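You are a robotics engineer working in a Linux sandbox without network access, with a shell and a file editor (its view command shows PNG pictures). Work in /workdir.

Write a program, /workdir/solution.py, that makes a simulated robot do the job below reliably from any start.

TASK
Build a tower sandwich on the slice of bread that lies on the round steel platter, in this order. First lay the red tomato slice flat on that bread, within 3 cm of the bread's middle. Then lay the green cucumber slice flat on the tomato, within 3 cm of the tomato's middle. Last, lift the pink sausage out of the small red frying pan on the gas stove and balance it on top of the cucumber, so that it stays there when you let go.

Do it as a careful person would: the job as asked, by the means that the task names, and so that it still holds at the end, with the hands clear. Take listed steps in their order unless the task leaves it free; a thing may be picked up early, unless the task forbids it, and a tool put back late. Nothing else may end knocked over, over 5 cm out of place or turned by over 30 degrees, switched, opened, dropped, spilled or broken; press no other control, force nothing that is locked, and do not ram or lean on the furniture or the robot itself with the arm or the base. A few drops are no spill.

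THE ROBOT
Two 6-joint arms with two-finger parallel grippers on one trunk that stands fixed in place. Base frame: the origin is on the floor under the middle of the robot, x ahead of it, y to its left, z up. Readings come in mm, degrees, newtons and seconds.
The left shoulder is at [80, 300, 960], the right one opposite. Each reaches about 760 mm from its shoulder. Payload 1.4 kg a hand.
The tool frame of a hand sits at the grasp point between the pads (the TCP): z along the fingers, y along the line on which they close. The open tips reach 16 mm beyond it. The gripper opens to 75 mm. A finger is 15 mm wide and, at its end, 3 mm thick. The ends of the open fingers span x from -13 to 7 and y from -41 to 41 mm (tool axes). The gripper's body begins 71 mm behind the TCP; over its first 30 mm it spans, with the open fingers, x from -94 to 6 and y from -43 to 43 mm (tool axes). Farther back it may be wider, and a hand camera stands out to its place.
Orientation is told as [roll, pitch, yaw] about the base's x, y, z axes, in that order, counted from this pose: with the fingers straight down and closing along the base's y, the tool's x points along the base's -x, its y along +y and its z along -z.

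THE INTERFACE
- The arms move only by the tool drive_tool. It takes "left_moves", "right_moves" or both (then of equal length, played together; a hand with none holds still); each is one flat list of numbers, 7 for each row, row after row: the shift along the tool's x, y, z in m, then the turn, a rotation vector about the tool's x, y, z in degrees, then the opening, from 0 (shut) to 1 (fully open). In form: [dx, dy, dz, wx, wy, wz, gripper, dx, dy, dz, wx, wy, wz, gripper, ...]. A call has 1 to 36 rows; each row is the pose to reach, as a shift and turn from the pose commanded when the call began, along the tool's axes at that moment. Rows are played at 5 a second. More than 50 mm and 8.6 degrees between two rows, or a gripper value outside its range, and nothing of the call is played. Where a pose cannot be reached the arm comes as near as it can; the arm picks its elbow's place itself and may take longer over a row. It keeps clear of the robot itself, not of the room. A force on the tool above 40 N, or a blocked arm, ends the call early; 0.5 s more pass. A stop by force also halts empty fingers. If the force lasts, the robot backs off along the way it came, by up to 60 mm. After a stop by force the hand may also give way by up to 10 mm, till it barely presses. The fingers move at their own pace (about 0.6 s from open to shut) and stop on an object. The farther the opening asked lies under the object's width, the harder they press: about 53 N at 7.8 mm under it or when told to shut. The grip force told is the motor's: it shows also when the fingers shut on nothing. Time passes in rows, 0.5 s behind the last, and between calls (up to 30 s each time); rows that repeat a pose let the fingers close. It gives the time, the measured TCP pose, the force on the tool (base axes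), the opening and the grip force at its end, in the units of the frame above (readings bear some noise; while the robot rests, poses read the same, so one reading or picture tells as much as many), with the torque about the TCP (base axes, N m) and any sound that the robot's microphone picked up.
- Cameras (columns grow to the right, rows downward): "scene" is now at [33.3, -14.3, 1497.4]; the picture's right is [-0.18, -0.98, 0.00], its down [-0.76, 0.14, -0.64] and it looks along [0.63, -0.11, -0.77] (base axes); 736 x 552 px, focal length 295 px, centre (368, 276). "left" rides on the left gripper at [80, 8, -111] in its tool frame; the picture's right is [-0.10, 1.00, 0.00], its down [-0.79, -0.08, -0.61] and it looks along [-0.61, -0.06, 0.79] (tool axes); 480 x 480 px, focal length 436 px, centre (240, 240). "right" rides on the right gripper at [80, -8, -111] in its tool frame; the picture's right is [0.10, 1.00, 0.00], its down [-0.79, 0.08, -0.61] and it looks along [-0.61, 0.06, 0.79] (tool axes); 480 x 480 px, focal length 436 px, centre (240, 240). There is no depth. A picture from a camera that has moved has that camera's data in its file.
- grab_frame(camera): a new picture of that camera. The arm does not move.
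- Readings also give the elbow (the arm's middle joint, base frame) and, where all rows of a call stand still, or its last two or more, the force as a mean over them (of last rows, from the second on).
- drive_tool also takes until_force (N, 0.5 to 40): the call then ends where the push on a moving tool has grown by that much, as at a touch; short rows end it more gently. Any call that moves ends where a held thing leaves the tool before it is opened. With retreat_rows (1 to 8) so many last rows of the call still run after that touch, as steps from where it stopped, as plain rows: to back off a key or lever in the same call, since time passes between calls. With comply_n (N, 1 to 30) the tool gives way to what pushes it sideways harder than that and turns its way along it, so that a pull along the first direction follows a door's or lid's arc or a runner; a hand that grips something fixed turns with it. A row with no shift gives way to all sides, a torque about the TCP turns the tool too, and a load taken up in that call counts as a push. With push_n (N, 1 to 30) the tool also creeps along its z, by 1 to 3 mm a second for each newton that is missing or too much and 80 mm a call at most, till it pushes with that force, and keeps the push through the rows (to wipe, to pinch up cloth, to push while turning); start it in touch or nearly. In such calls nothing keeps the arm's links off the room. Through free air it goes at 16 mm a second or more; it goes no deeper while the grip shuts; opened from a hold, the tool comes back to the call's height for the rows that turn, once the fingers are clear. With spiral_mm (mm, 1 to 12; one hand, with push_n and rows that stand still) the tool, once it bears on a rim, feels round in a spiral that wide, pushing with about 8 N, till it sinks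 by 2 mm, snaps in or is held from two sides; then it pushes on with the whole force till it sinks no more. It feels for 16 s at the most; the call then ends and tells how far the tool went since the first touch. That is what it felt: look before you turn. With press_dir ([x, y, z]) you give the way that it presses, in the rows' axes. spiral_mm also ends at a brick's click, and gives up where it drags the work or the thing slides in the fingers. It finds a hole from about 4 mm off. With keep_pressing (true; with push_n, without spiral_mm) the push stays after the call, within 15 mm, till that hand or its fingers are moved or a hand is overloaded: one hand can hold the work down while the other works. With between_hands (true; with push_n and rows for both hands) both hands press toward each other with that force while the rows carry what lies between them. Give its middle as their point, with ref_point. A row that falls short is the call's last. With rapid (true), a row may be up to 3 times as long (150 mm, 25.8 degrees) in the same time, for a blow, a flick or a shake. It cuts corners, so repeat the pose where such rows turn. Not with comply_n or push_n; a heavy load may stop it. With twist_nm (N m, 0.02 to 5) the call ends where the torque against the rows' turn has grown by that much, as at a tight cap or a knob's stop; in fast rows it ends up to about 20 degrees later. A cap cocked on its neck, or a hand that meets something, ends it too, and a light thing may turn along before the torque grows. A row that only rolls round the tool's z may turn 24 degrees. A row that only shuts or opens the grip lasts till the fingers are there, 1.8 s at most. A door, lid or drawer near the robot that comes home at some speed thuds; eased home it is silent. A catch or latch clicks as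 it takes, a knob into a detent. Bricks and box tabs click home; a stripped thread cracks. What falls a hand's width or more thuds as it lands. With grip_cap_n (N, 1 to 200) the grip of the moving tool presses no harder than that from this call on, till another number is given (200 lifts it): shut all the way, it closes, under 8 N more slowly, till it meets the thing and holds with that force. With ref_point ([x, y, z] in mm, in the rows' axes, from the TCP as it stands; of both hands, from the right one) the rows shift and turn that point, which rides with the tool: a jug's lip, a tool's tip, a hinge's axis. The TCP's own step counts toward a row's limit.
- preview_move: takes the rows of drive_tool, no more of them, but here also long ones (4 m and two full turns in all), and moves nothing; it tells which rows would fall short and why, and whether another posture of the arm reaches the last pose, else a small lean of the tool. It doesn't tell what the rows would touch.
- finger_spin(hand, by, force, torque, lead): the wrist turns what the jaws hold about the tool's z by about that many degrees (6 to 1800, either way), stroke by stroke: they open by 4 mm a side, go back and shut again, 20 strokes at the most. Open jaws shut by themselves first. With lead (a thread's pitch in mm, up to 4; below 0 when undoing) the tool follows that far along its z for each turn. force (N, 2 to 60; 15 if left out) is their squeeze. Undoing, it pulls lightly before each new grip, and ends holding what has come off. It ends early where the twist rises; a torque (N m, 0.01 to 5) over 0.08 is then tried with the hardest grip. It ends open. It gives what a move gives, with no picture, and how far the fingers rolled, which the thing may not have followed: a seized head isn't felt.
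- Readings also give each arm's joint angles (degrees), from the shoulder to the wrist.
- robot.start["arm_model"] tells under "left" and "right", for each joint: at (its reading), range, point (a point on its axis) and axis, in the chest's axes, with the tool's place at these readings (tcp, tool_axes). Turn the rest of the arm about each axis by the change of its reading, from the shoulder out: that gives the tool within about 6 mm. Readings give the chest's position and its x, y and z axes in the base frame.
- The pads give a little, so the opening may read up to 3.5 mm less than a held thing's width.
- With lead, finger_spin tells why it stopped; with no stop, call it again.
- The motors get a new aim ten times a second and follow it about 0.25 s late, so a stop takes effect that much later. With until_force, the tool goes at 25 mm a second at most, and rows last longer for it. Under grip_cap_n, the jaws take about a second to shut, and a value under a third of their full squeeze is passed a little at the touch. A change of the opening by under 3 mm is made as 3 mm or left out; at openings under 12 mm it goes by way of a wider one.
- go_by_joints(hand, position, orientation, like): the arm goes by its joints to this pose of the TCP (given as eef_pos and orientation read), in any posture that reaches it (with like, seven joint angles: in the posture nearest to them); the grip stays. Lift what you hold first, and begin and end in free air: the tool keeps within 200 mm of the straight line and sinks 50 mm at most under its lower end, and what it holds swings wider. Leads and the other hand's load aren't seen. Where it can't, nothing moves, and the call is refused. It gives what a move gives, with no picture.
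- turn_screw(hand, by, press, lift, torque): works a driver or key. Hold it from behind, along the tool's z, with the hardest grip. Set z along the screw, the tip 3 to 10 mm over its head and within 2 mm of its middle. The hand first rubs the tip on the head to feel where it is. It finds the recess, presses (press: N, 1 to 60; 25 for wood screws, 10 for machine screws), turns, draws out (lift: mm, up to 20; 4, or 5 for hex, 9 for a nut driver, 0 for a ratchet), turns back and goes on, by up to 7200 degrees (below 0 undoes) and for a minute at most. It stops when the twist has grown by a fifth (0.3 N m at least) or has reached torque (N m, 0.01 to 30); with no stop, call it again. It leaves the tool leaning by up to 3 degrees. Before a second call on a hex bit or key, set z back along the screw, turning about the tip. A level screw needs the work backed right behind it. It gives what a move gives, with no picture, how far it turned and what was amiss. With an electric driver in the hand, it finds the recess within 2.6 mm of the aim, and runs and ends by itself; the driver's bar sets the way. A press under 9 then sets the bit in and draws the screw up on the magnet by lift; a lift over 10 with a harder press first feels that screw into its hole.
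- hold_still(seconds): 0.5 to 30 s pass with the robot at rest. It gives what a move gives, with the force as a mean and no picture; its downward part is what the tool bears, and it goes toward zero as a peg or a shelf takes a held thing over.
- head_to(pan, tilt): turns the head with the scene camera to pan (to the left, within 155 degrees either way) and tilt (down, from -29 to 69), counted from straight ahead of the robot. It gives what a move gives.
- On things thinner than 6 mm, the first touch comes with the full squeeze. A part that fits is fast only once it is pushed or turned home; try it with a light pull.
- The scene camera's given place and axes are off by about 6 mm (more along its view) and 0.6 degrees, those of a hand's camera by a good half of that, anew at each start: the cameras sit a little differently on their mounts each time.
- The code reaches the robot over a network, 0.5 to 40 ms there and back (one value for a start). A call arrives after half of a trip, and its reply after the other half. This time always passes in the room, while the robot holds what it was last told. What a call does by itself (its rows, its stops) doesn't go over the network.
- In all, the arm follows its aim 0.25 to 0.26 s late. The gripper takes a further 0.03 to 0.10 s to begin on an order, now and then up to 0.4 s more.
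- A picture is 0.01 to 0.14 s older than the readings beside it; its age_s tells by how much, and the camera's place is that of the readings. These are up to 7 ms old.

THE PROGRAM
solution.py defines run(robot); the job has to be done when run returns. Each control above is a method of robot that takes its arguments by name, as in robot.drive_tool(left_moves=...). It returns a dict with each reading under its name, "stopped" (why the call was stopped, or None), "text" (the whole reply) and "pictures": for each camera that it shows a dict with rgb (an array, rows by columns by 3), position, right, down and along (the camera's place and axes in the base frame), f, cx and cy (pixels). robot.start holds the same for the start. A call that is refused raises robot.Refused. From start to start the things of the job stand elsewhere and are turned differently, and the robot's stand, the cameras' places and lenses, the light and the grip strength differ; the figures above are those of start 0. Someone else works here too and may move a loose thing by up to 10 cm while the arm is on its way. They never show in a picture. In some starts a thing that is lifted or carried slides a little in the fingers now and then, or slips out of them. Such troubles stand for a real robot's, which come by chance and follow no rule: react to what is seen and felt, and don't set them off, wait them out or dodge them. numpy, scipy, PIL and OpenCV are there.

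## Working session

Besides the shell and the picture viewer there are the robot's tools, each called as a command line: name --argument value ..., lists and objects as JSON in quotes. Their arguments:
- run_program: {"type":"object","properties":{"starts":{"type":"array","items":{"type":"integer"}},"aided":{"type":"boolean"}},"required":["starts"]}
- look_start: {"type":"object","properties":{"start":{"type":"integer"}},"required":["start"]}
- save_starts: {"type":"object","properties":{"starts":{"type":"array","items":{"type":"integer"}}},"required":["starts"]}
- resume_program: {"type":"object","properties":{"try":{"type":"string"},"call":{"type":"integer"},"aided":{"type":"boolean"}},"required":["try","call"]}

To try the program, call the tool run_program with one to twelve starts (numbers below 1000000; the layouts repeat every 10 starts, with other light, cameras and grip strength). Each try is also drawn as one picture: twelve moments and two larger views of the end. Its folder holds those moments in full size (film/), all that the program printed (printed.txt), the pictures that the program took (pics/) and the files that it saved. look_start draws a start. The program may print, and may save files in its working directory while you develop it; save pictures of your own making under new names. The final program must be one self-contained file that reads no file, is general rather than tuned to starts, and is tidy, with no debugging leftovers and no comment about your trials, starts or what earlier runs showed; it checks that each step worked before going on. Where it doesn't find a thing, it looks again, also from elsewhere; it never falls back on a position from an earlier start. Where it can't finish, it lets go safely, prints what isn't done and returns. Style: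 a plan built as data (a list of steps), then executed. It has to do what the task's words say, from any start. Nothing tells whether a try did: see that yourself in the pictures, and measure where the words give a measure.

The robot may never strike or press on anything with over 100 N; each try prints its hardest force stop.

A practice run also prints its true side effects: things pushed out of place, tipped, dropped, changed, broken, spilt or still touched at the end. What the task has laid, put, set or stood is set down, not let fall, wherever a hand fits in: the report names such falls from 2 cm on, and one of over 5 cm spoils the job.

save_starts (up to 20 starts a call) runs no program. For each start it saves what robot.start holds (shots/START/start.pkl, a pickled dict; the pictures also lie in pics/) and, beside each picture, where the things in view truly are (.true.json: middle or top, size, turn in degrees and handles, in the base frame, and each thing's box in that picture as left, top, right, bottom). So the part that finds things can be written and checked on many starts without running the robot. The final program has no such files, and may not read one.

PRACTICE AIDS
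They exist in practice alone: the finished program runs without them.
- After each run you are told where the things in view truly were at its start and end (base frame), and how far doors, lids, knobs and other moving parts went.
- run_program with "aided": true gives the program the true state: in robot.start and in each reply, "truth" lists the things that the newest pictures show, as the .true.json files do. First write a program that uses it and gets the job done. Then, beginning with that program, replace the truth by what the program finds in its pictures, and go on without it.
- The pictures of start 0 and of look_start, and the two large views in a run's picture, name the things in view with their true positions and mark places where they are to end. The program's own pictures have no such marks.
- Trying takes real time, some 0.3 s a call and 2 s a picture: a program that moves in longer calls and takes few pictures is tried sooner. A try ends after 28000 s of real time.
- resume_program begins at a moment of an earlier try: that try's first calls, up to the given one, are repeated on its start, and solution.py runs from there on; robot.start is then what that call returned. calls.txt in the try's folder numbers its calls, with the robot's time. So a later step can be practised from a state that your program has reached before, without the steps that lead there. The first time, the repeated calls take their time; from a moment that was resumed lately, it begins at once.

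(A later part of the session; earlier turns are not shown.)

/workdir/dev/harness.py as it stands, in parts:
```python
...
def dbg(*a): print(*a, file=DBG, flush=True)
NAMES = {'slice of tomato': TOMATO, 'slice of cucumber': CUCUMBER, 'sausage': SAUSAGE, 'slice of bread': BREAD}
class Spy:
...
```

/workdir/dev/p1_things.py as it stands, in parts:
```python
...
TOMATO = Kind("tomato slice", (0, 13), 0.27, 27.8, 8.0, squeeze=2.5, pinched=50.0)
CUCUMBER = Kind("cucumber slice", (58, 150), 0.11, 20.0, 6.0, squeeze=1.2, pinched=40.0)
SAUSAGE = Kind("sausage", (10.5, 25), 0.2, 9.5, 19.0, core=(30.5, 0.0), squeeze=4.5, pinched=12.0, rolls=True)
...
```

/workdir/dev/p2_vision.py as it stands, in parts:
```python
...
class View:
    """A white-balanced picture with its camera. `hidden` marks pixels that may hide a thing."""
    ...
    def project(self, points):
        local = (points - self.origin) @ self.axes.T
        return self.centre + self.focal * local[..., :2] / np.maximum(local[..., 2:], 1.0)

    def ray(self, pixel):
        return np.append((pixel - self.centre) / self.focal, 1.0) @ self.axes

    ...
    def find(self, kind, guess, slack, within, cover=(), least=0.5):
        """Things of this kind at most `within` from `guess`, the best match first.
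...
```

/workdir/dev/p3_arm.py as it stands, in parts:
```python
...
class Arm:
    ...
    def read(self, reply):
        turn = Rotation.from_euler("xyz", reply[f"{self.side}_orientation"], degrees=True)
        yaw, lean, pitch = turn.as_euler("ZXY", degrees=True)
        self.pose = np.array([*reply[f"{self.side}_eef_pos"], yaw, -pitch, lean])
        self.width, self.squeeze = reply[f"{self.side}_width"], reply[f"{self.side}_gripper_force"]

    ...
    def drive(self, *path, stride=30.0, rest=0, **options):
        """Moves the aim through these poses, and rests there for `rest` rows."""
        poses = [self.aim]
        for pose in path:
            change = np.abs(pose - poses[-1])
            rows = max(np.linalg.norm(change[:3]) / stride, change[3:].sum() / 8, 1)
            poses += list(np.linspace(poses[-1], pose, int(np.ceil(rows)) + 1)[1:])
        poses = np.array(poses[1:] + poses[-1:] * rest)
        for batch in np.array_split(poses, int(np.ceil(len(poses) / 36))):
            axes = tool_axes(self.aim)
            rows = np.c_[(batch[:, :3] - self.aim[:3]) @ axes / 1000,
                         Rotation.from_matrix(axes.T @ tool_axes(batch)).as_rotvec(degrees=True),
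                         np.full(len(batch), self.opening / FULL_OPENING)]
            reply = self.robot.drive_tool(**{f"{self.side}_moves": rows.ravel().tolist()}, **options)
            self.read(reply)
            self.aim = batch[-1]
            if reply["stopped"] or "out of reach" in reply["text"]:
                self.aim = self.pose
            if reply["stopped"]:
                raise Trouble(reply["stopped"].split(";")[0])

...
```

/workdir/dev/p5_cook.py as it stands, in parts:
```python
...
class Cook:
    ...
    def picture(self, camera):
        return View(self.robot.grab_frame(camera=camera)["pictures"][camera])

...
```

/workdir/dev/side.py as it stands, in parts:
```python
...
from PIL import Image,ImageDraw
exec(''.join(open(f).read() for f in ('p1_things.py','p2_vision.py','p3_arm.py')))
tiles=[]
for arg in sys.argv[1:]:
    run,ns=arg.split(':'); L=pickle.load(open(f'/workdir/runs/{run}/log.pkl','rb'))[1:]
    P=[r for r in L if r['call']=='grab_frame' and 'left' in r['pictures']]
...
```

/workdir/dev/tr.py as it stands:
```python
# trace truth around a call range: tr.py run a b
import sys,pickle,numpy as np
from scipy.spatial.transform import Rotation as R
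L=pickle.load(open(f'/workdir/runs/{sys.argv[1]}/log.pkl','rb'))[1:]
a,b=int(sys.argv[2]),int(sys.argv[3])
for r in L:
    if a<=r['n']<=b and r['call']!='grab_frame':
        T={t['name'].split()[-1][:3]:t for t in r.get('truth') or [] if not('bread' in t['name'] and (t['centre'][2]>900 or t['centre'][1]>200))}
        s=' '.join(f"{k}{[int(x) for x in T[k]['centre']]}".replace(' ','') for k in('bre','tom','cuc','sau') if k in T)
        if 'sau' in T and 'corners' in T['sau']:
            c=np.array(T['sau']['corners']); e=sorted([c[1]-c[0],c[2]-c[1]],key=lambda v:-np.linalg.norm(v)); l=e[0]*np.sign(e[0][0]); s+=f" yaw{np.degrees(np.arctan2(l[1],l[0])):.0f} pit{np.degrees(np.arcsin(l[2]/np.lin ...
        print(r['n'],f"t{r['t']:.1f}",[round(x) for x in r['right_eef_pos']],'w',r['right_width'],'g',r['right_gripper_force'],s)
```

View /workdir/view/a.png

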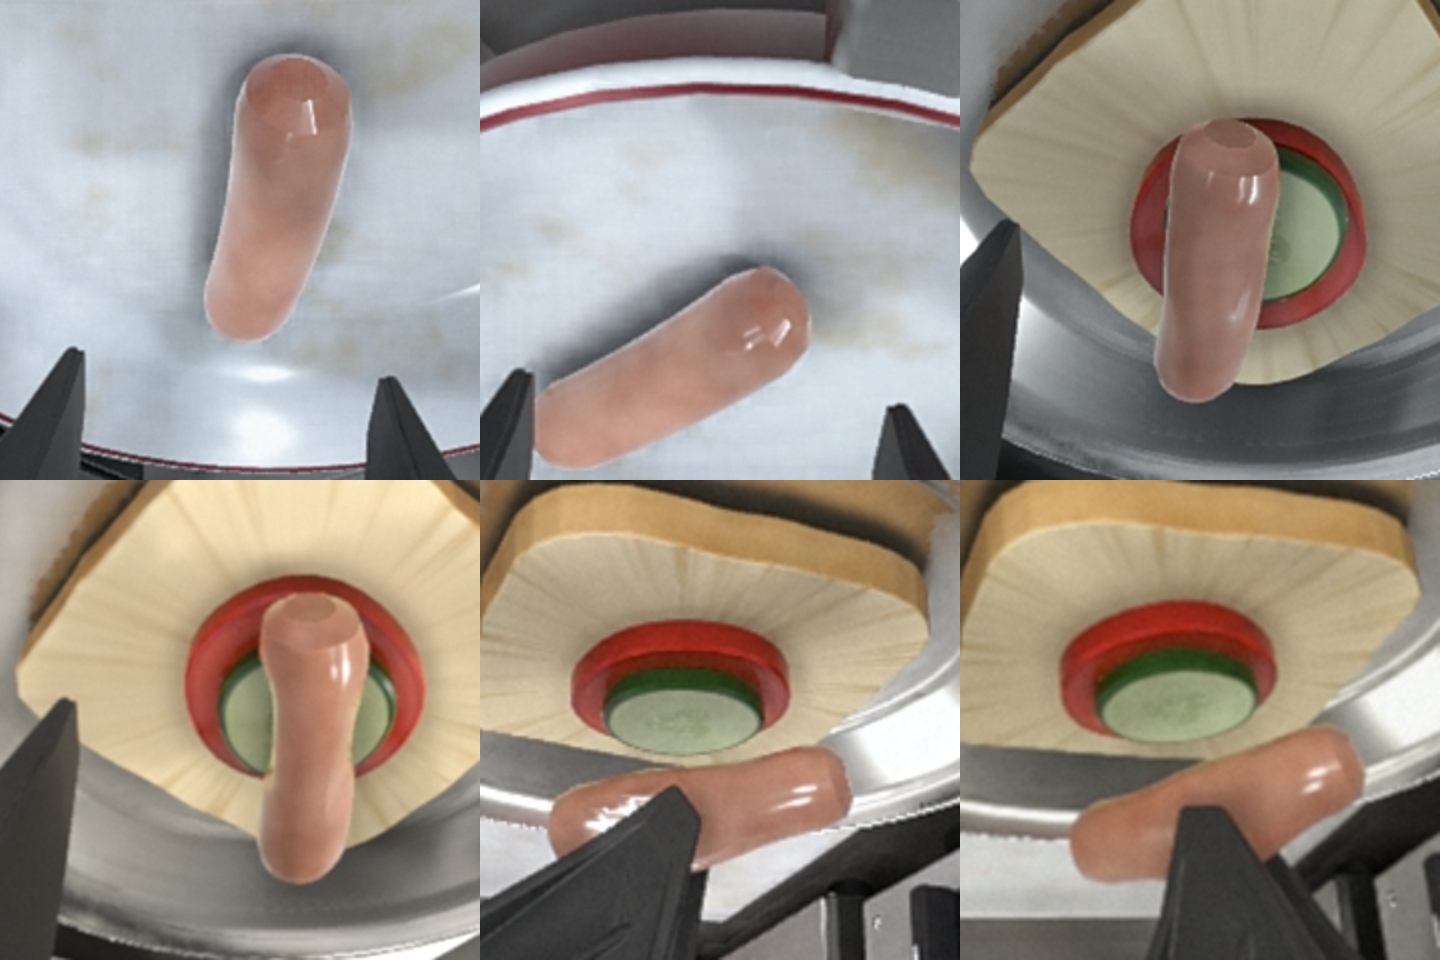

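```bash
cd /workdir/dev; python3 - <<'E'
import re
s=open('tr.py').read()
s=s.replace("l=e[0]*np.sign(e[0][0]);","l=e[0]*np.sign(e[0]@[np.cos(np.radians(r['right_orientation'][2])),np.sin(np.radians(r['right_orientation'][2])),0]); e[1]=(c[1]-c[0]+c[2]-c[3])/2 if np.linalg.norm(c[1]-c[0])<30 else (c[2]-c[1]+c[3]-c[0])/2; e[1]=e[1]*np.sign(np.cross(l,e[1])[2]); s+=f' W{np.linalg.norm(e[1]):.0f} top{T[\"sau\"][\"top_z\"]-T[\"sau\"][\"centre\"][2]:.0f}';")
open('tr.py','w').write(s)
E
for s in 9 3 0 8 1 6; do echo == $s; n=$(grep -n "PINCH sau True" ../runs/020_start$s/debug.txt | head -1 | cut -d: -f1); k=$(head -$n ../runs/020_start$s/debug.txt | grep -o '#[0-9]*' | tail -1 | tr -d '#'); python3 tr.py 020_start$s $((k-3)) $((k+2)) | sed 's/bre.*sau/sau/';  n=$(grep -n "INSPECT sausage" ../runs/020_start$s/debug.txt | head -1 | cut -d: -f1); k=$(head -$n ../runs/020_start$s/debug.txt | grep -o '#[0-9]*' | tail -1 | tr -d '#'); python3 tr.py 020_start$s $((k-6)) $k| sed 's/bre.*sau/sau/'; done
```

```text
== 9
124 t157.9 [627, -336, 912] w 46.8 g 0.0 sau[638,-348,903] W17 top11 yaw-42 pit1 roll-15
125 t160.0 [628, -337, 911] w 25.0 g 0.3 sau[640,-346,903] W18 top11 yaw-44 pit-0 roll10
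126 t161.8 [628, -337, 911] w 13.2 g 3.1 sau[641,-346,904] W18 top13 yaw-44 pit-1 roll3
127 t162.9 [628, -337, 911] w 13.0 g 3.0 sau[641,-346,904] W17 top13 yaw-45 pit-1 roll3
128 t165.0 [612, -332, 945] w 9.2 g 6.0 sau[624,-342,934] W16 top17 yaw-45 pit-8 roll-7
129 t172.9 [344, -36, 897] w 9.0 g 5.8 sau[361,-28,883] W17 top18 yaw41 pit-6 roll-5
145 t182.3 [348, -36, 874] w 9.0 g 5.5 sau[365,-27,860] W16 top19 yaw41 pit-5 roll-7
146 t184.0 [348, -36, 874] w 25.0 g 0.0 sau[365,-31,854] W17 top15 yaw41 pit-6 roll-2
147 t185.4 [349, -35, 874] w 37.0 g 0.0 sau[367,-34,854] W17 top12 yaw41 pit-6 roll8
148 t187.5 [341, -51, 916] w 37.0 g 0.0 sau[378,-48,847] W15 top12 yaw36 pit5 roll11
149 t188.4 [341, -51, 919] w 75.0 g 0.0 sau[402,-90,832] W17 top15 yaw15 pit8 roll-7
150 t190.4 [326, -48, 889] w 75.0 g 0.0 sau[402,-90,832] W17 top14 yaw15 pit8 roll-7
== 3
121 t152.1 [627, -340, 914] w 47.8 g 1.0 sau[638,-348,903] W17 top11 yaw-42 pit1 roll-15
122 t154.2 [627, -338, 914] w 26.7 g 0.0 sau[638,-348,903] W17 top11 yaw-42 pit1 roll-15
123 t156.1 [628, -338, 915] w 11.3 g 4.6 sau[638,-349,904] W17 top14 yaw-42 pit2 roll-8
124 t157.3 [628, -338, 915] w 11.3 g 3.9 sau[638,-349,904] W17 top15 yaw-41 pit2 roll-9
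125 t159.4 [612, -336, 949] w 11.3 g 3.7 sau[621,-347,935] W17 top17 yaw-42 pit-4 roll-7
126 t166.8 [360, -44, 896] w 11.3 g 3.2 sau[378,-35,883] W17 top17 yaw39 pit-7 roll-7
141 t175.2 [360, -34, 875] w 11.3 g 3.2 sau[376,-23,862] W17 top17 yaw41 pit-6 roll-9
142 t177.0 [360, -33, 875] w 25.2 g 0.1 sau[376,-25,855] W17 top13 yaw40 pit-4 roll0
143 t178.3 [359, -34, 874] w 37.1 g 0.0 sau[377,-27,854] W17 top13 yaw40 pit-3 roll5
144 t180.4 [352, -51, 917] w 37.1 g 0.0 sau[379,-29,854] W16 top12 yaw41 pit-3 roll2
145 t181.5 [352, -50, 918] w 75.1 g 0.1 sau[379,-29,854] W16 top12 yaw41 pit-3 roll2
146 t183.9 [343, -48, 904] w 75.1 g 0.1 sau[379,-29,854] W16 top12 yaw41 pit-3 roll2
== 0
144 t180.8 [722, -338, 907] w 48.0 g 0.1 sau[738,-348,903] W17 top11 yaw-42 pit1 roll-15
145 t183.0 [720, -338, 905] w 26.9 g 0.0 sau[737,-349,903] W17 top11 yaw-41 pit-0 roll-12
146 t185.6 [720, -338, 905] w 11.6 g 4.3 sau[737,-351,904] W14 top13 yaw-36 pit2 roll-16
147 t186.7 [720, -338, 905] w 11.5 g 4.5 sau[737,-351,904] W15 top13 yaw-36 pit2 roll-18
148 t188.8 [693, -331, 942] w 11.3 g 3.5 sau[710,-347,934] W13 top19 yaw-37 pit-6 roll-2
149 t196.5 [484, -46, 897] w 11.3 g 4.0 sau[480,-19,884] W14 top20 yaw98 pit-10 roll6
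171 t210.2 [467, -45, 863] w 11.3 g 3.6 sau[471,-17,856] W14 top17 yaw74 pit-4 roll-6
172 t211.9 [467, -44, 863] w 25.3 g 0.1 sau[474,-20,855] W15 top12 yaw74 pit-5 roll-10
173 t213.2 [466, -45, 861] w 37.2 g 0.0 sau[475,-20,854] W15 top13 yaw74 pit-4 roll-4
174 t215.3 [468, -67, 901] w 37.2 g 0.2 sau[476,-20,854] W15 top12 yaw75 pit-5 roll4
175 t216.2 [468, -67, 902] w 75.0 g 0.0 sau[477,-21,854] W17 top12 yaw78 pit-1 roll-14
176 t219.4 [460, -60, 897] w 75.0 g 0.0 sau[477,-21,854] W17 top12 yaw78 pit-1 roll-14
== 8
133 t163.8 [590, -297, 923] w 25.9 g 0.0 sau[588,-298,903] W17 top11 yaw-42 pit1 roll-15
134 t165.5 [590, -297, 925] w 12.2 g 3.4 sau[589,-298,904] W17 top14 yaw-40 pit-0 roll-5
135 t166.8 [591, -297, 924] w 9.6 g 6.0 sau[589,-298,904] W17 top15 yaw-41 pit-1 roll-5
136 t167.9 [591, -297, 924] w 9.2 g 5.0 sau[589,-298,904] W17 top15 yaw-41 pit-1 roll-5
137 t170.0 [577, -297, 976] w 9.2 g 4.9 sau[574,-298,954] W16 top17 yaw-41 pit1 roll-5
138 t177.7 [316, 33, 899] w 9.2 g 4.5 sau[324,22,877] W17 top17 yaw50 pit1 roll-5
152 t185.4 [313, 40, 887] w 9.2 g 4.2 sau[319,30,865] W17 top17 yaw52 pit1 roll-3
153 t187.1 [313, 40, 885] w 25.2 g 0.0 sau[322,30,855] W17 top13 yaw52 pit-1 roll-3
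154 t188.2 [312, 40, 885] w 37.4 g 0.1 sau[323,30,854] W17 top14 yaw52 pit-1 roll3
155 t190.3 [311, 26, 926] w 37.4 g 0.0 sau[325,28,854] W16 top12 yaw52 pit2 roll5
156 t191.2 [311, 25, 926] w 75.1 g 0.0 sau[326,28,854] W16 top12 yaw52 pit-1 roll2
157 t193.4 [273, -17, 922] w 75.1 g 0.1 sau[326,28,854] W16 top12 yaw52 pit-2 roll3
== 1
117 t154.6 [727, -350, 908] w 47.7 g 0.1 sau[738,-348,903] W17 top11 yaw-42 pit1 roll-15
118 t156.6 [724, -350, 906] w 27.0 g 0.1 sau[732,-355,903] W17 top11 yaw-31 pit-0 roll13
119 t159.0 [724, -349, 906] w 11.9 g 4.9 sau[731,-357,904] W17 top13 yaw-33 pit-0 roll12
120 t160.2 [724, -349, 906] w 11.7 g 4.4 sau[731,-357,904] W17 top14 yaw-33 pit-0 roll12
121 t162.3 [700, -341, 943] w 11.5 g 3.2 sau[707,-351,938] W17 top16 yaw-33 pit-5 roll0
122 t169.1 [460, -47, 893] w 11.5 g 3.2 sau[466,-41,891] W17 top15 yaw38 pit0 roll0
139 t179.6 [464, -31, 862] w 11.5 g 3.4 sau[469,-23,859] W17 top16 yaw39 pit1 roll2
140 t181.3 [464, -32, 861] w 24.7 g 0.0 sau[468,-24,855] W17 top13 yaw38 pit3 roll3
141 t182.6 [464, -32, 862] w 36.5 g 0.1 sau[468,-24,855] W17 top13 yaw38 pit3 roll3
142 t184.8 [452, -48, 909] w 36.5 g 0.0 sau[468,-24,855] W17 top13 yaw38 pit3 roll3
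143 t185.7 [451, -49, 909] w 74.5 g 0.1 sau[468,-24,855] W17 top13 yaw38 pit3 roll3
144 t189.1 [446, -50, 900] w 74.5 g 0.1 sau[468,-24,855] W17 top13 yaw38 pit3 roll3
== 6
156 t197.7 [685, -294, 911] w 25.3 g 0.0 sau[688,-298,903] W17 top11 yaw-41 pit-3 roll-10
157 t199.4 [683, -293, 911] w 14.7 g 2.9 sau[687,-297,904] W17 top12 yaw-42 pit-0 roll8
158 t200.5 [683, -293, 911] w 11.7 g 4.8 sau[687,-297,904] W17 top14 yaw-43 pit-1 roll10
159 t201.6 [683, -293, 911] w 11.5 g 5.1 sau[688,-297,904] W18 top14 yaw-42 pit-1 roll10
160 t203.8 [661, -283, 948] w 11.5 g 3.4 sau[665,-290,939] W17 top15 yaw-42 pit-4 roll-2
161 t210.6 [414, 20, 895] w 11.5 g 3.4 sau[425,26,883] W17 top15 yaw44 pit0 roll-2
176 t219.2 [404, 22, 872] w 11.5 g 3.7 sau[416,28,860] W17 top16 yaw44 pit0 roll-2
177 t220.9 [405, 22, 872] w 25.5 g 0.1 sau[416,27,855] W17 top13 yaw44 pit3 roll2
178 t222.2 [405, 22, 872] w 37.5 g 0.0 sau[416,27,855] W17 top13 yaw44 pit3 roll2
179 t224.3 [396, 4, 920] w 37.5 g 0.0 sau[416,27,855] W17 top13 yaw44 pit3 roll2
180 t225.2 [396, 4, 919] w 75.0 g 0.1 sau[416,27,855] W17 top13 yaw44 pit3 roll2
181 t227.7 [378, -8, 889] w 75.0 g 0.1 sau[416,27,855] W17 top13 yaw44 pit3 roll2
```

```bash
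cd /workdir/dev; cat t_far.py; python3 t_far.py 2>&1 | tail -40; cat desc.py
```

```text
from t_plan import *
for s,err in ((0,(0,0,0)),(4,(12,4,9)),(4,(20,4,9)),(0,(15,-5,5)),(0,(-6,5,-6)),(0,(22,0,-10)),(7,(0,3,7)),(2,(0,0,0)),(8,(0,0,0))):
    c=world(s,np.array(err,float)); P=c.planner; seen=c.things[SAUSAGE]; a=c.arm; a.width=47; t0=time.time()
    for k in (TOMATO,CUCUMBER): c.things[k]=Sighting(k,np.append(c.things[BREAD].middle[:2],stack_height(k)-k.height/2))
    try:
        g=P.grip(seen,c.top_of(CUCUMBER)); v=P.viewpoint(seen,g[3],c.outline()); a.pose=v; p=P.path(hovering(g,SAUSAGE),c.outline())
        print(s,err,g,'short',((seen.middle-on_hand(g,pinch_point(g[4])[None])[0])@heading(g[3])).round(),'clear',c.kitchen.clearance(g[None],hand_shape(47),FOOD,floor=0).round(),'view',v,'lay',P.lay(SAUSAGE,c.top_of(CUCUMBER),g,6)[3:],f'{time.time()-t0:.1f}')
    except Trouble as e: print(s,err,e)
0 (0, 0, 0) [ 724. -340.  908.  -31.   57.    0.] short 6.0 clear [10.] view [ 621. -325. 1033.  -11.   40.    0.] lay [34. 57.  0.] 1.2
4 (12, 4, 9) [ 740. -289.  920.  -31.   60.    8.] short -0.0 clear [5.] view [ 584. -262. 1074.  -11.   40.    0.] lay [38. 60.  8.] 1.2
4 (20, 4, 9) [ 748. -289.  920.  -31.   60.    8.] short -0.0 clear [5.] view [ 567. -257. 1091.  -11.   40.    0.] lay [38. 60.  8.] 1.3
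0 (15, -5, 5) [ 739. -346.  916.  -31.   57.    8.] short 6.0 clear [5.] view [ 587. -321. 1070.  -11.   40.    0.] lay [34. 57.  8.] 0.9
0 (-6, 5, -6) [ 724. -338.  906.  -36.   54.    8.] short 0.0 clear [12.] view [ 618. -310. 1027.  -16.   40.    0.] lay [34. 54.  8.] 0.9
0 (22, 0, -10) [ 741. -338.  902.  -31.   54.    8.] short 12.0 clear [6.] view [ 619. -320. 1039.  -11.   40.    0.] lay [34. 54.  8.] 0.9
7 (0, 3, 7) [ 677. -288.  920.  -41.   45.    8.] short 6.0 clear [19.] view [ 597. -260. 1012.  -21.   35.    0.] lay [42. 45.  8.] 0.9
2 (0, 0, 0) [ 630. -343.  914.  -41.   30.    8.] short 6.0 clear [24.] view [ 603. -317.  972.  -41.   35.    0.] lay [42. 30.  8.] 0.9
8 (0, 0, 0) [ 581. -294.  914.  -41.   18.    8.] short 6.0 clear [21.] view [ 553. -268.  965.  -41.   25.    0.] lay [51. 18.  8.] 0.9
import sys,glob,re,numpy as np
for d in sorted(glob.glob(f'/workdir/runs/{sys.argv[1]}*')):
    seq=[]
    for l in open(d+'/debug.txt'):
        m=re.match(r'  #(\d+) t\d+ at \[(.*?)\] lag \[(.*?)\] w \S+ F \[(.*?)\]',l)
        if m: seq.append((np.array(m[2].split(),float),np.array(m[3].split(),float),np.array(m[4].split(','),float)))
        elif l.startswith('DOWN'):
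            p=re.search(r'press (\S+)',l)[1]; r=np.hypot(seq[-1][0][0]-60,seq[-1][0][1]+300) if seq else 0
            if seq and re.search(sys.argv[2],l): print(d[-6:],f'r{r:.0f} t{seq[-1][0][4]:.0f} p{p}',' '.join(f'{s[0][2]%100:.0f}:{s[1][2]:.0f}/{s[2][2]:.1f}' for s in seq[-8:]))
            seq=[]
        elif not l.startswith('  #'): seq=[]
```

```bash
cd /workdir/dev; for s in 0 1 4 5 3 9 6 8; do echo == $s; grep -E "^(recognise sau|sight sau|VIEW|GRIP|PAN|PINCH sau|DOWN)" ../runs/020_start$s/debug.txt | awk '/recognise sau/{r=$0} /^VIEW/{v=$0} /sight sau/{if(!d){print r; print v; print $0; on=1}} /^(GRIP|PAN)/{if(on&&!d)print} /PINCH sau/{if(!d)print; d=1}' | sed 's/  */ /g' | awk '!s[$0]++' | head -10 | cut -c1-150; done
```

```text
== 0
recognise sausage [ 766.9 -350.9 902.5] y138 m1.00 err[28.9 -2.9 -0.5]
VIEW [ 598. -338.8 1064.9 -4.1 40. 0. ]
sight sausage [ 734.3 -343.1 897.7] y140 m1.00 err[-3.7 4.9 -5.3]
GRIP [ 725.8 -338.8 906.7 -34.9 54. 8. ]
PAN [-12. 20. 27.5]
VIEW [ 619.3 -312.5 1027.5 -14.9 40. 0. ]
sight sausage [ 735.5 -344.6 897.3] y139 m1.00 err[-2.5 3.4 -5.7]
GRIP [ 722.3 -336.6 906.2 -35.8 54. 8. ]
PINCH sau True 11.5 4.5 moved [-1. -3. 1.]
== 1
recognise sausage [ 759.3 -352.1 902.5] y141 m1.00 err[21.3 -4.1 -0.5]
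VIEW [ 590.5 -339.5 1064.9 -4.3 40. 0. ]
sight sausage [ 728.2 -353.3 895. ] y139 m1.00 err[-9.8 -5.3 -8. ]
GRIP [ 720.6 -347.7 900.5 -36.3 54. 0. ]
PAN [-8. 20. 27.5]
VIEW [ 614. -319.8 1024.7 -16.3 40. 0. ]
sight sausage [ 732.5 -352.5 894.8] y137 m1.00 err[-5.5 -4.5 -8.2]
GRIP [ 724.3 -347.7 903.7 -37.8 54. 8. ]
PINCH sau True 11.7 4.4 moved [-7. -9. 1.]
== 4
recognise sausage [ 740.6 -296.2 902.5] y141 m1.00 err[ 2.6 1.8 -0.5]
VIEW [ 621.6 -296.8 1032.3 0.3 40. 0. ]
sight sausage [ 750.2 -294.8 912.8] y138 m1.00 err[12.2 3.2 9.8]
PAN [-8. 24. 27.5]
sight sausage [ 750.3 -294.2 912.6] y138 m1.00 err[12.3 3.8 9.6]
GRIP [ 741. -288.5 920.6 -37.3 60. 8. ]
VIEW [ 606.3 -301. 1058.7 2.7 40. 0. ]
sight sausage [ 745.7 -296.4 917. ] y140 m1.00 err[ 7.7 1.6 14. ]
GRIP [ 736.3 -290.9 921.5 -30.5 60. 0. ]
PINCH sau False 0.0 46.1 moved [2. 2. 0.]
== 5
recognise sausage [ 747.9 -344.2 902.5] y140 m1.00 err[ 9.9 3.8 -0.5]
VIEW [ 604. -334.9 1048.6 -3.7 40. 0. ]
sight sausage [ 767.4 -352.2 916.7] y133 m1.00 err[29.4 -4.2 13.7]
PAN [-8. 20. 27.5]
sight sausage [ 768. -352.3 916.2] y133 m1.00 err[30. -4.3 13.2]
PAN [-12. 20. 27.5]
recognise sausage [ 748.5 -344.2 902.5] y141 m1.00 err[10.5 3.8 -0.5]
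VIEW [ 604.6 -334.9 1048.6 -3.7 40. 0. ]
sight sausage [ 767.4 -353. 916.4] y133 m1.00 err[29.4 -5. 13.4]
sight sausage [ 766.7 -352.1 916.3] y133 m1.00 err[28.7 -4.1 13.3]
== 3
recognise sausage [ 618.6 -338.3 902.4] y141 m1.00 err[-19.4 9.7 -0.6]
VIEW [ 572.7 -335.2 964.9 -3.9 25. 0. ]
sight sausage [ 634.7 -349.6 905.9] y138 m1.00 err[-3.3 -1.6 2.9]
GRIP [ 626.5 -344.3 917.2 -42.2 30. 8. ]
PAN [-12. 20. 27.5]
sight sausage [ 635.5 -344.2 907.3] y136 m0.97 err[-2.5 3.8 4.3]
GRIP [ 626.9 -339.4 918.6 -38.8 30. 8. ]
PINCH sau True 11.3 3.9 moved [ 0. -1. 1.]
== 9
recognise sausage [ 625.3 -343.9 902.5] y139 m1.00 err[-12.7 4.1 -0.5]
VIEW [ 579.4 -340.4 965. -4.4 25. 0. ]
sight sausage [ 632.9 -344.9 904.4] y140 m1.00 err[-5.1 3.1 1.4]
GRIP [ 629.1 -343.8 915.6 -39.7 30. 8. ]
PAN [-8. 20. 27.5]
sight sausage [ 634.4 -342. 904.6] y139 m1.00 err[-3.6 6. 1.6]
GRIP [ 626. -336.9 915.8 -40.6 30. 8. ]
PINCH sau True 13.0 3.0 moved [3. 2. 1.]
== 6
recognise sausage [ 688.8 -309.9 902.5] y140 m1.00 err[ 0.8 -11.9 -0.5]
VIEW [ 616.8 -308.8 988.1 -0.9 35. 0. ]
sight sausage [ 694.3 -296. 906.5] y137 m0.97 err[6.3 2. 3.5]
GRIP [ 687.5 -291.7 916.3 -42.9 48. 8. ]
PAN [-8. 28. 27.5]
VIEW [ 622.3 -292.4 992.2 -2.9 35. 0. ]
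sight sausage [ 690.6 -296. 907.5] y138 m1.00 err[2.6 2. 4.5]
GRIP [ 683.9 -291.7 917.3 -42.1 48. 8. ]
PINCH sau True 11.5 5.1 moved [0. 1. 1.]
== 8
recognise sausage [ 603.4 -311.7 902.5] y139 m1.00 err[ 15.4 -13.7 -0.5]
VIEW [ 562.9 -310.9 968.8 -1.2 20. 0. ]
sight sausage [ 595. -299.8 908. ] y139 m0.97 err[ 7. -1.8 5. ]
GRIP [ 592. -299.7 919.3 -35.8 21. 8. ]
PAN [-8. 20. 27.5]
sight sausage [ 592.1 -297.9 910.2] y138 m0.97 err[4.1 0.1 7.2]
GRIP [ 589.2 -297.7 921.6 -36.9 21. 8. ]
PINCH sau True 9.2 5.0 moved [1. 0. 1.]
```

```bash
cd /workdir/dev; for s in 0 1 4 5 3 9 6 8; do echo == $s; grep -E "^(sight|PINCH|DOWN)" ../runs/020_start$s/debug.txt | awk '/^sight/{r=$0} /^DOWN/{d=$0} /^PINCH/{print r; print d}' | sed 's/  */ /g' | cut -c1-130 | head -10; done
```

```text
== 0
sight tomato slice [ 410.5 -433.2 799. ] y2 m1.00 err[ 0.5 5.8 -5. ]
DOWN [ 410. -432.7 815.7 -20.6 9.8 0.1] off [0.5 0.1 3.8] press 1.0 tip 798.7 {'tom': [410.0, -439.0, 804.0]}
sight cucumber slice [ 421.4 -218.6 810. ] y2 m1.00 err[ 1.4 1.4 -7. ]
DOWN [ 420.1 -217.9 828.9 -7.3 15. 0.2] off [0.4 0.5 4.6] press 1.0 tip 811.5 {'cuc': [420.0, -220.0, 817.0]}
sight sausage [ 735.5 -344.6 897.3] y139 m1.00 err[-2.5 3.4 -5.7]
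DOWN [ 722.4 -338.3 907.1 -36. 56.5 9.3] off [ 0.1 -1.7 0.9] press 1.0 tip 888.4 {'sau': [738.0, -348.0, 903.0]}
== 1
sight tomato slice [ 448.5 -549.1 799.7] y3 m0.94 err[-3.5 2.9 -4.3]
DOWN [ 449. -547.2 816.7 -82.9 18. 0.3] off [ 0.7 -0.1 3.6] press 1.0 tip 799.1 {'tom': [452.0, -552.0, 804.0]}
sight cucumber slice [ 419.4 -222.1 811. ] y-2 m1.00 err[-0.6 -2.1 -6. ]
DOWN [ 418.4 -221.7 829.8 12.4 12.5 0. ] off [0.4 0.7 4.7] press 1.0 tip 812.7 {'cuc': [420.0, -220.0, 817.0]}
sight sausage [ 732.5 -352.5 894.8] y137 m1.00 err[-5.5 -4.5 -8.2]
DOWN [ 726.9 -350.3 907.7 -38.2 55.9 9.2] off [ 2.6 -2.6 4. ] press 1.0 tip 889.0 {'sau': [738.0, -348.0, 903.0]}
== 4
sight tomato slice [ 490.8 -458.8 813.8] y0 m1.00 err[-0.2 -2.8 9.8]
DOWN [ 489.6 -458.4 821.1 -20. 22.8 0.5] off [ 1.1 -0.5 -6.1] press 1.0 tip 803.3 {'tom': [491.0, -456.0, 804.0]}
sight tomato slice [ 482.2 -453.2 813.6] y0 m1.00 err[ 0.2 -2.2 9.6]
DOWN [ 479.6 -452.1 821.1 -19.9 22.4 0.2] off [-0.3 0.3 -6. ] press 1.0 tip 803.5 {'tom': [482.0, -451.0, 804.0]}
sight tomato slice [ 497.3 -381.9 813.1] y3 m1.00 err[ 0.3 -0.9 9.1]
DOWN [ 495. -381.3 820.6 -10.5 22.5 0.2] off [ 0.1 0.1 -6. ] press 1.0 tip 803.0 {'tom': [497.0, -381.0, 804.0]}
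sight cucumber slice [ 418.5 -162.6 824.4] y1 m1.00 err[-1.5 7.4 7.4]
DOWN [ 417.5 -162.7 834.4 21.3 22.6 0. ] off [ 1.3 0.7 -4.4] press 1.0 tip 816.9 {'cuc': [420.0, -170.0, 817.0]}
sight sausage [ 745.7 -296.4 917. ] y140 m1.00 err[ 7.7 1.6 14. ]
DOWN [ 735.6 -291.2 929.8 -31.1 61. 0.3] off [-0.7 -0.3 8.3] press 1.0 tip 915.8 {'sau': [738.0, -298.0, 903.0]}
== 5
sight tomato slice [ 414. -517.2 808.3] y18 m0.83 err[ 2. -12.2 4.3]
DOWN [ 412.5 -515.7 823.3 -51.9 18.2 0.1] off [-0.2 -0.2 1.6] press 1.0 tip 805.8 {'tom': [412.0, -505.0, 804.0]}
sight cucumber slice [ 422.1 -209.6 818.2] y-2 m1.00 err[ 2.1 10.4 1.2]
DOWN [ 420.4 -210.2 835.9 13.9 18.7 -0.2] off [ 0.3 -0. 3.3] press 1.0 tip 818.4 {'cuc': [420.0, -220.0, 817.0]}
== 3
sight tomato slice [ 354.9 -378. 808.7] y-0 m1.00 err[-5.1 -1. 4.7]
DOWN [ 354.8 -378. 815.8 -14.8 -0.4 0.1] off [-0.1 -0. -4.9] press 1.0 tip 799.7 {'tom': [360.0, -377.0, 804.0]}
sight cucumber slice [ 314.6 -221.6 819. ] y2 m1.00 err[-5.4 -1.6 2. ]
DOWN [ 315.1 -222. 830.2 17.1 -0.4 0.1] off [ 0.5 -0.4 -1.8] press 1.0 tip 814.1 {'cuc': [320.0, -220.0, 817.0]}
sight sausage [ 635.5 -344.2 907.3] y136 m0.97 err[-2.5 3.8 4.3]
DOWN [ 626.8 -339.7 913.5 -39.5 30.2 7.4] off [-0.1 -0.3 -5.1] press 1.0 tip 893.0 {'sau': [638.0, -348.0, 903.0]}
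== 9
sight tomato slice [ 338.4 -406.8 810. ] y-2 m1.00 err[-4.6 7.2 6. ]
DOWN [ 339. -407.3 817.6 -20.7 0.2 0.1] off [ 0.6 -0.5 -4.4] press 1.0 tip 801.5 {'tom': [343.0, -414.0, 804.0]}
sight cucumber slice [ 311.5 -213.5 818.8] y-4 m1.00 err[-8.5 6.5 1.8]
DOWN [ 311.6 -213.8 831.3 19. 1.2 0.1] off [ 0.1 -0.3 -0.5] press 1.0 tip 815.1 {'cuc': [320.0, -220.0, 817.0]}
sight sausage [ 634.4 -342. 904.6] y139 m1.00 err[-3.6 6. 1.6]
DOWN [ 626.3 -336.4 911.8 -40.7 30.4 7.3] off [ 0.3 0.5 -4. ] press 1.0 tip 891.4 {'sau': [638.0, -348.0, 903.0]}
sight sausage [384.6 -84.5 843.7] y10 m0.94 err[-17.4 5.5 11.7]
DOWN [377.9 -83.5 855.3 10.1 0.3 -7.9] off [-0.5 0.5 -0.3] press 0.0 tip 835.8 {'tom': [364.0, -25.0, 835.0], 'bre': [368.0, -27.0
sight sausage [386.2 -87.5 845. ] y13 m0.94 err[-15.8 2.5 13. ]
DOWN [380.1 -89.2 854.1 12.4 3.2 0.2] off [ 0. -0.3 0.2] press 0.0 tip 837.6 {'tom': [364.0, -25.0, 835.0], 'bre': [368.0, -27.0, 
== 6
sight tomato slice [ 381.7 -439.7 810. ] y-4 m0.92 err[0.7 1.3 6. ]
DOWN [ 381.2 -439.3 818.5 -23.4 9.7 0.2] off [ 0.5 -0. -4.4] press 1.0 tip 801.4 {'tom': [381.0, -441.0, 804.0]}
sight tomato slice [ 375.1 -432.9 809.9] y4 m1.00 err[1.1 1.1 5.9]
DOWN [ 373.8 -431.9 818.6 -22.8 9.6 0. ] off [-0.4 0.6 -4.2] press 1.0 tip 801.7 {'tom': [374.0, -434.0, 804.0]}
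sight cucumber slice [ 368.4 -164. 818.1] y-0 m1.00 err[-1.6 6. 1.1]
DOWN [ 366.8 -164.8 832.7 24. 12.3 0. ] off [-0.4 -0.3 0.5] press 1.0 tip 815.6 {'cuc': [370.0, -170.0, 817.0]}
sight sausage [ 690.6 -296. 907.5] y138 m1.00 err[2.6 2. 4.5]
DOWN [ 686.6 -293.2 912.7 -42.3 50.5 9.1] off [ 2.7 -1.5 -4.6] press 1.0 tip 893.3 {'sau': [688.0, -298.0, 903.0]}
== 8
sight tomato slice [ 222. -371.2 809.5] y-0 m1.00 err[-2. -7.2 5.5]
DOWN [ 222.1 -371.3 815.9 6.9 -0. -0.3] off [ 0.1 -0.1 -5.6] press 1.0 tip 799.7 {'tom': [224.0, -364.0, 804.0]}
sight cucumber slice [ 263.5 -162.7 819. ] y1 m1.00 err[-6.5 7.3 2. ]
DOWN [ 263.4 -162.6 830.9 34.3 0.3 0.1] off [-0.1 0.1 -1.1] press 1.0 tip 814.8 {'cuc': [270.0, -170.0, 817.0]}
sight sausage [ 592.1 -297.9 910.2] y138 m0.97 err[4.1 0.1 7.2]
DOWN [ 587.7 -298.4 921.9 -37.1 21.5 8.1] off [-1.5 -0.7 0.3] press 1.0 tip 901.0 {'sau': [588.0, -298.0, 903.0]}
```

```bash
cd /workdir/dev; cat > t_depth.py <<'E'
import sys,glob,pickle
exec(''.join(open(f).read() for f in ('p1_things.py','p2_vision.py','p3_arm.py')))
np.set_printoptions(suppress=True,precision=1,linewidth=200)
for d in sorted(glob.glob('/workdir/runs/01[3-9]*')+glob.glob('/workdir/runs/02*'),key=lambda d:int(d.split('start')[-1])):
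    try: L=pickle.load(open(d+'/log.pkl','rb'))
    except Exception: continue
    last=L[0]; n=0
    for r in L[1:]:
        if r['call']=='drive_tool': last=r
        if r['call']=='grab_frame' and 'right' in r['pictures']:
            T=[t for t in r.get('truth') or [] if t['name']=='sausage']
            if not T or T[0]['centre'][2]<900 or T[0]['centre'][0]<560 or last['right_width']<30: continue
            t=np.array(T[0]['centre']); v=View(r['pictures']['right'])
            if np.linalg.norm(t-v.origin)>380: continue
            f=v.find(SAUSAGE,t,(300,300),80)
            if not f or f[0].match<0.8: continue
            s=f[0]; ray=t-v.origin; D=np.linalg.norm(ray); e=s.middle-t; h=ray*[1,1,0]/np.hypot(*ray[:2])
            print(d.split('/')[-1],r['n'],f'D{D:.0f} elev{np.degrees(np.arcsin(-ray[2]/D)):.0f} tilt{-last["right_orientation"][1]:.0f} depth{np.linalg.norm(s.middle-v.origin)-D:.1f} rad{e@h:.1f} z{e[2]:.1f} m{s.match:.2f}'); n+=1
            if n>=3: break
E
python3 t_depth.py
```

```text
014_start0 306 D370 elev35 tilt40 depth8.8 rad2.4 z-11.5 m1.00
014_start0 318 D370 elev35 tilt40 depth6.8 rad0.8 z-10.5 m1.00
014_start0 330 D370 elev35 tilt40 depth8.5 rad2.1 z-11.5 m1.00
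020_start0 126 D339 elev36 tilt40 depth6.9 rad1.6 z-9.5 m1.00
020_start0 128 D306 elev32 tilt40 depth2.5 rad-1.5 z-6.9 m1.00
020_start1 101 D344 elev35 tilt40 depth12.4 rad2.7 z-17.5 m1.00
020_start1 103 D309 elev31 tilt40 depth2.0 rad-3.3 z-8.9 m1.00
014_start2 132 D216 elev32 tilt30 depth-5.8 rad-3.8 z4.9 m0.97
014_start2 134 D183 elev32 tilt39 depth-6.3 rad-4.6 z4.6 m1.00
014_start2 158 D214 elev38 tilt25 depth-6.4 rad-4.4 z4.8 m1.00
020_start3 106 D228 elev35 tilt25 depth-7.5 rad-5.8 z4.8 m1.00
020_start3 108 D193 elev38 tilt30 depth-9.3 rad-6.8 z6.5 m1.00
014_start4 166 D299 elev33 tilt41 depth-16.1 rad-6.3 z20.6 m1.00
014_start4 175 D300 elev33 tilt41 depth-17.3 rad-7.3 z21.1 m1.00
014_start4 184 D330 elev33 tilt40 depth-15.3 rad-5.3 z20.6 m1.00
020_start4 182 D298 elev34 tilt41 depth-16.2 rad-5.9 z21.0 m1.00
020_start4 191 D299 elev33 tilt41 depth-15.3 rad-5.3 z20.4 m1.00
020_start4 193 D327 elev36 tilt41 depth-14.3 rad-2.9 z21.1 m1.00
020_start5 110 D319 elev33 tilt40 depth-14.1 rad1.3 z29.5 m1.00
020_start5 119 D322 elev34 tilt40 depth-9.8 rad5.3 z27.5 m1.00
020_start5 128 D324 elev34 tilt41 depth-11.3 rad4.1 z28.2 m1.00
020_start6 134 D242 elev33 tilt36 depth-1.8 rad1.9 z6.4 m1.00
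020_start6 136 D239 elev35 tilt36 depth-2.5 rad0.9 z5.7 m1.00
014_start7 100 D245 elev33 tilt36 depth-9.4 rad-4.4 z10.7 m1.00
014_start7 102 D189 elev23 tilt51 depth-12.5 rad-9.9 z8.9 m1.00
014_start7 126 D246 elev33 tilt31 depth-12.4 rad-7.4 z11.7 m1.00
014_start8 150 D201 elev40 tilt26 depth-7.8 rad-1.7 z10.1 m1.00
014_start8 152 D184 elev41 tilt30 depth-8.5 rad-3.4 z9.2 m1.00
014_start8 173 D200 elev40 tilt26 depth-8.3 rad-2.6 z9.9 m1.00
020_start8 117 D200 elev45 tilt20 depth-3.2 rad3.5 z8.2 m0.97
020_start8 119 D178 elev47 tilt20 depth-7.9 rad0.1 z11.2 m1.00
020_start9 109 D222 elev36 tilt26 depth-6.3 rad-6.3 z2.2 m1.00
020_start9 111 D192 elev38 tilt30 depth-6.1 rad-6.4 z1.8 m1.00
```

```bash
cd /workdir/dev; cat > t_depth2.py <<'E'
import sys,glob,pickle
exec(''.join(open(f).read() for f in ('p1_things.py','p2_vision.py','p3_arm.py')))
np.set_printoptions(suppress=True,precision=1,linewidth=200)
for name,K in (('slice of tomato',TOMATO),('slice of cucumber',CUCUMBER)):
  for d in sorted(glob.glob('/workdir/runs/020*')+glob.glob('/workdir/runs/014_start[27]'),key=lambda d:int(d.split('start')[-1])):
    L=pickle.load(open(d+'/log.pkl','rb'))
    last=L[0]; n=0; out=[]
    for r in L[1:]:
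        if r['call']=='drive_tool': last=r
        if r['call']=='grab_frame' and 'right' in r['pictures']:
            T=[t for t in r.get('truth') or [] if t['name']==name]
            if not T or T[0]['centre'][2]>820 or last['right_width']<60: continue
            t=np.array(T[0]['centre']); v=View(r['pictures']['right'])
            if np.linalg.norm(t-v.origin)>260 or np.abs(v.project(t)-240).max()>200: continue
            ray=t-v.origin; D=np.linalg.norm(ray); h=ray*[1,1,0]/np.hypot(*ray[:2]); o=f'D{D:.0f}'
            for sl in (15,60):
                f=v.find(K,t,(300,sl),80)
                if f: e=f[0].middle-t; o+=f' ({e@h:.0f},{e[2]:.0f})'
            out.append(o); n+=1
            if n>=2: break
    print(name[9:12],d[-6:],*out,sep=' | ')
E
python3 t_depth2.py; python3 desc.py 020_start4 sau | head -3;  python3 desc.py 020_start[01] sau | head -8
```

```text
tom | start0 | D217 (-2,-5) (-2,-5) | D178 (-2,-5) (-1,-5)
tom | start1 | D212 (-8,-6) (-7,-7) | D181 (-4,-4) (-4,-4)
tom | start2 | D227 (-3,6) (-3,7) | D186 (-3,5) (-3,6)
tom | start3 | D187 (-5,4) (-5,5)
tom | start4 | D222 (3,8) (3,9) | D179 (1,10) (0,10)
tom | start5 | D217 (22,-28) | D212 (-3,6) (-3,7)
tom | start6 | D218 (3,6) (2,7) | D185 (1,5) (0,6)
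tom | start7 | D222 (-2,7) (-2,8) | D186 (-1,6) (-2,6)
tom | start8 | D215 (-1,7) (-2,8) | D188 (-4,5) (-4,5)
tom | start9 | D227 (-6,5) (-6,6) | D188 (-6,5) (-7,6)
cuc | start0 | D205 (-2,-6) (-1,-7) | D173 (1,-6) (1,-7)
cuc | start1 | D198 (-4,-4) (-3,-4) | D177 (-1,-6) (-1,-6)
cuc | start2 | D203 (3,-0) (3,-0) | D174 (1,0) (1,0)
cuc | start3 | D208 (-5,0) (-5,1) | D179 (-6,3) (-6,3)
cuc | start4 | D204 (2,7) (2,8) | D176 (1,7) (1,8)
cuc | start5 | D199 (6,0) (6,1) | D168 (4,2) (4,2)
cuc | start6 | D208 (3,1) (3,2) | D175 (1,1) (1,2)
cuc | start7 | D206 (2,4) (1,5) | D178 (3,4) (2,5)
cuc | start8 | D204 (3,4) (3,5) | D178 (-1,2) (-1,2)
cuc | start9 | D207 (-5,2) (-5,2) | D177 (-6,2) (-6,2)
start4 r676 t61 p1.0 22:-10/-0.5 18:-11/0.7 18:-8/-0.4 18:-5/0.3 17:-3/-0.1 17:0/1.3 16:2/1.8 30:2/-1.1
start4 r668 t54 p1.0 43:0/0.6
start4 r667 t66 p1.0 19:-18/-0.3 18:-16/-1.5 18:-13/1.0 18:-10/0.6 18:-7/0.1 17:-5/1.0 17:-2/1.0 25:-8/-3.2
start0 r664 t56 p1.0 10:10/0.8 7:10/2.1 7:13/3.0 7:16/2.7 7:19/3.0 7:22/2.8 7:25/3.8 7:6/0.0
start0 r481 t56 p0.0 88:-6/-0.5 86:-6/0.2 85:-3/-0.2 83:-3/0.0 81:-1/0.3 80:0/0.6 78:2/0.3 77:2/1.2
start0 r480 t56 p0.0 76:1/1.1 73:2/0.8 70:2/0.1 68:3/0.3 68:6/1.1 65:6/1.5 63:5/0.3
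start1 r669 t56 p1.0 10:4/1.9 8:5/0.7 8:8/2.0 8:11/1.5 7:14/1.9 7:17/3.7 7:20/4.2 8:5/-0.7
start1 r488 t56 p0.0 86:-3/0.3 84:-2/0.5 83:-1/1.4 80:-1/0.7 81:3/2.5 78:4/1.3 75:3/2.9 72:4/2.8
start1 r485 t55 p0.0 70:2/0.0 69:4/2.4 67:4/1.5 63:4/1.4 62:4/2.1
```

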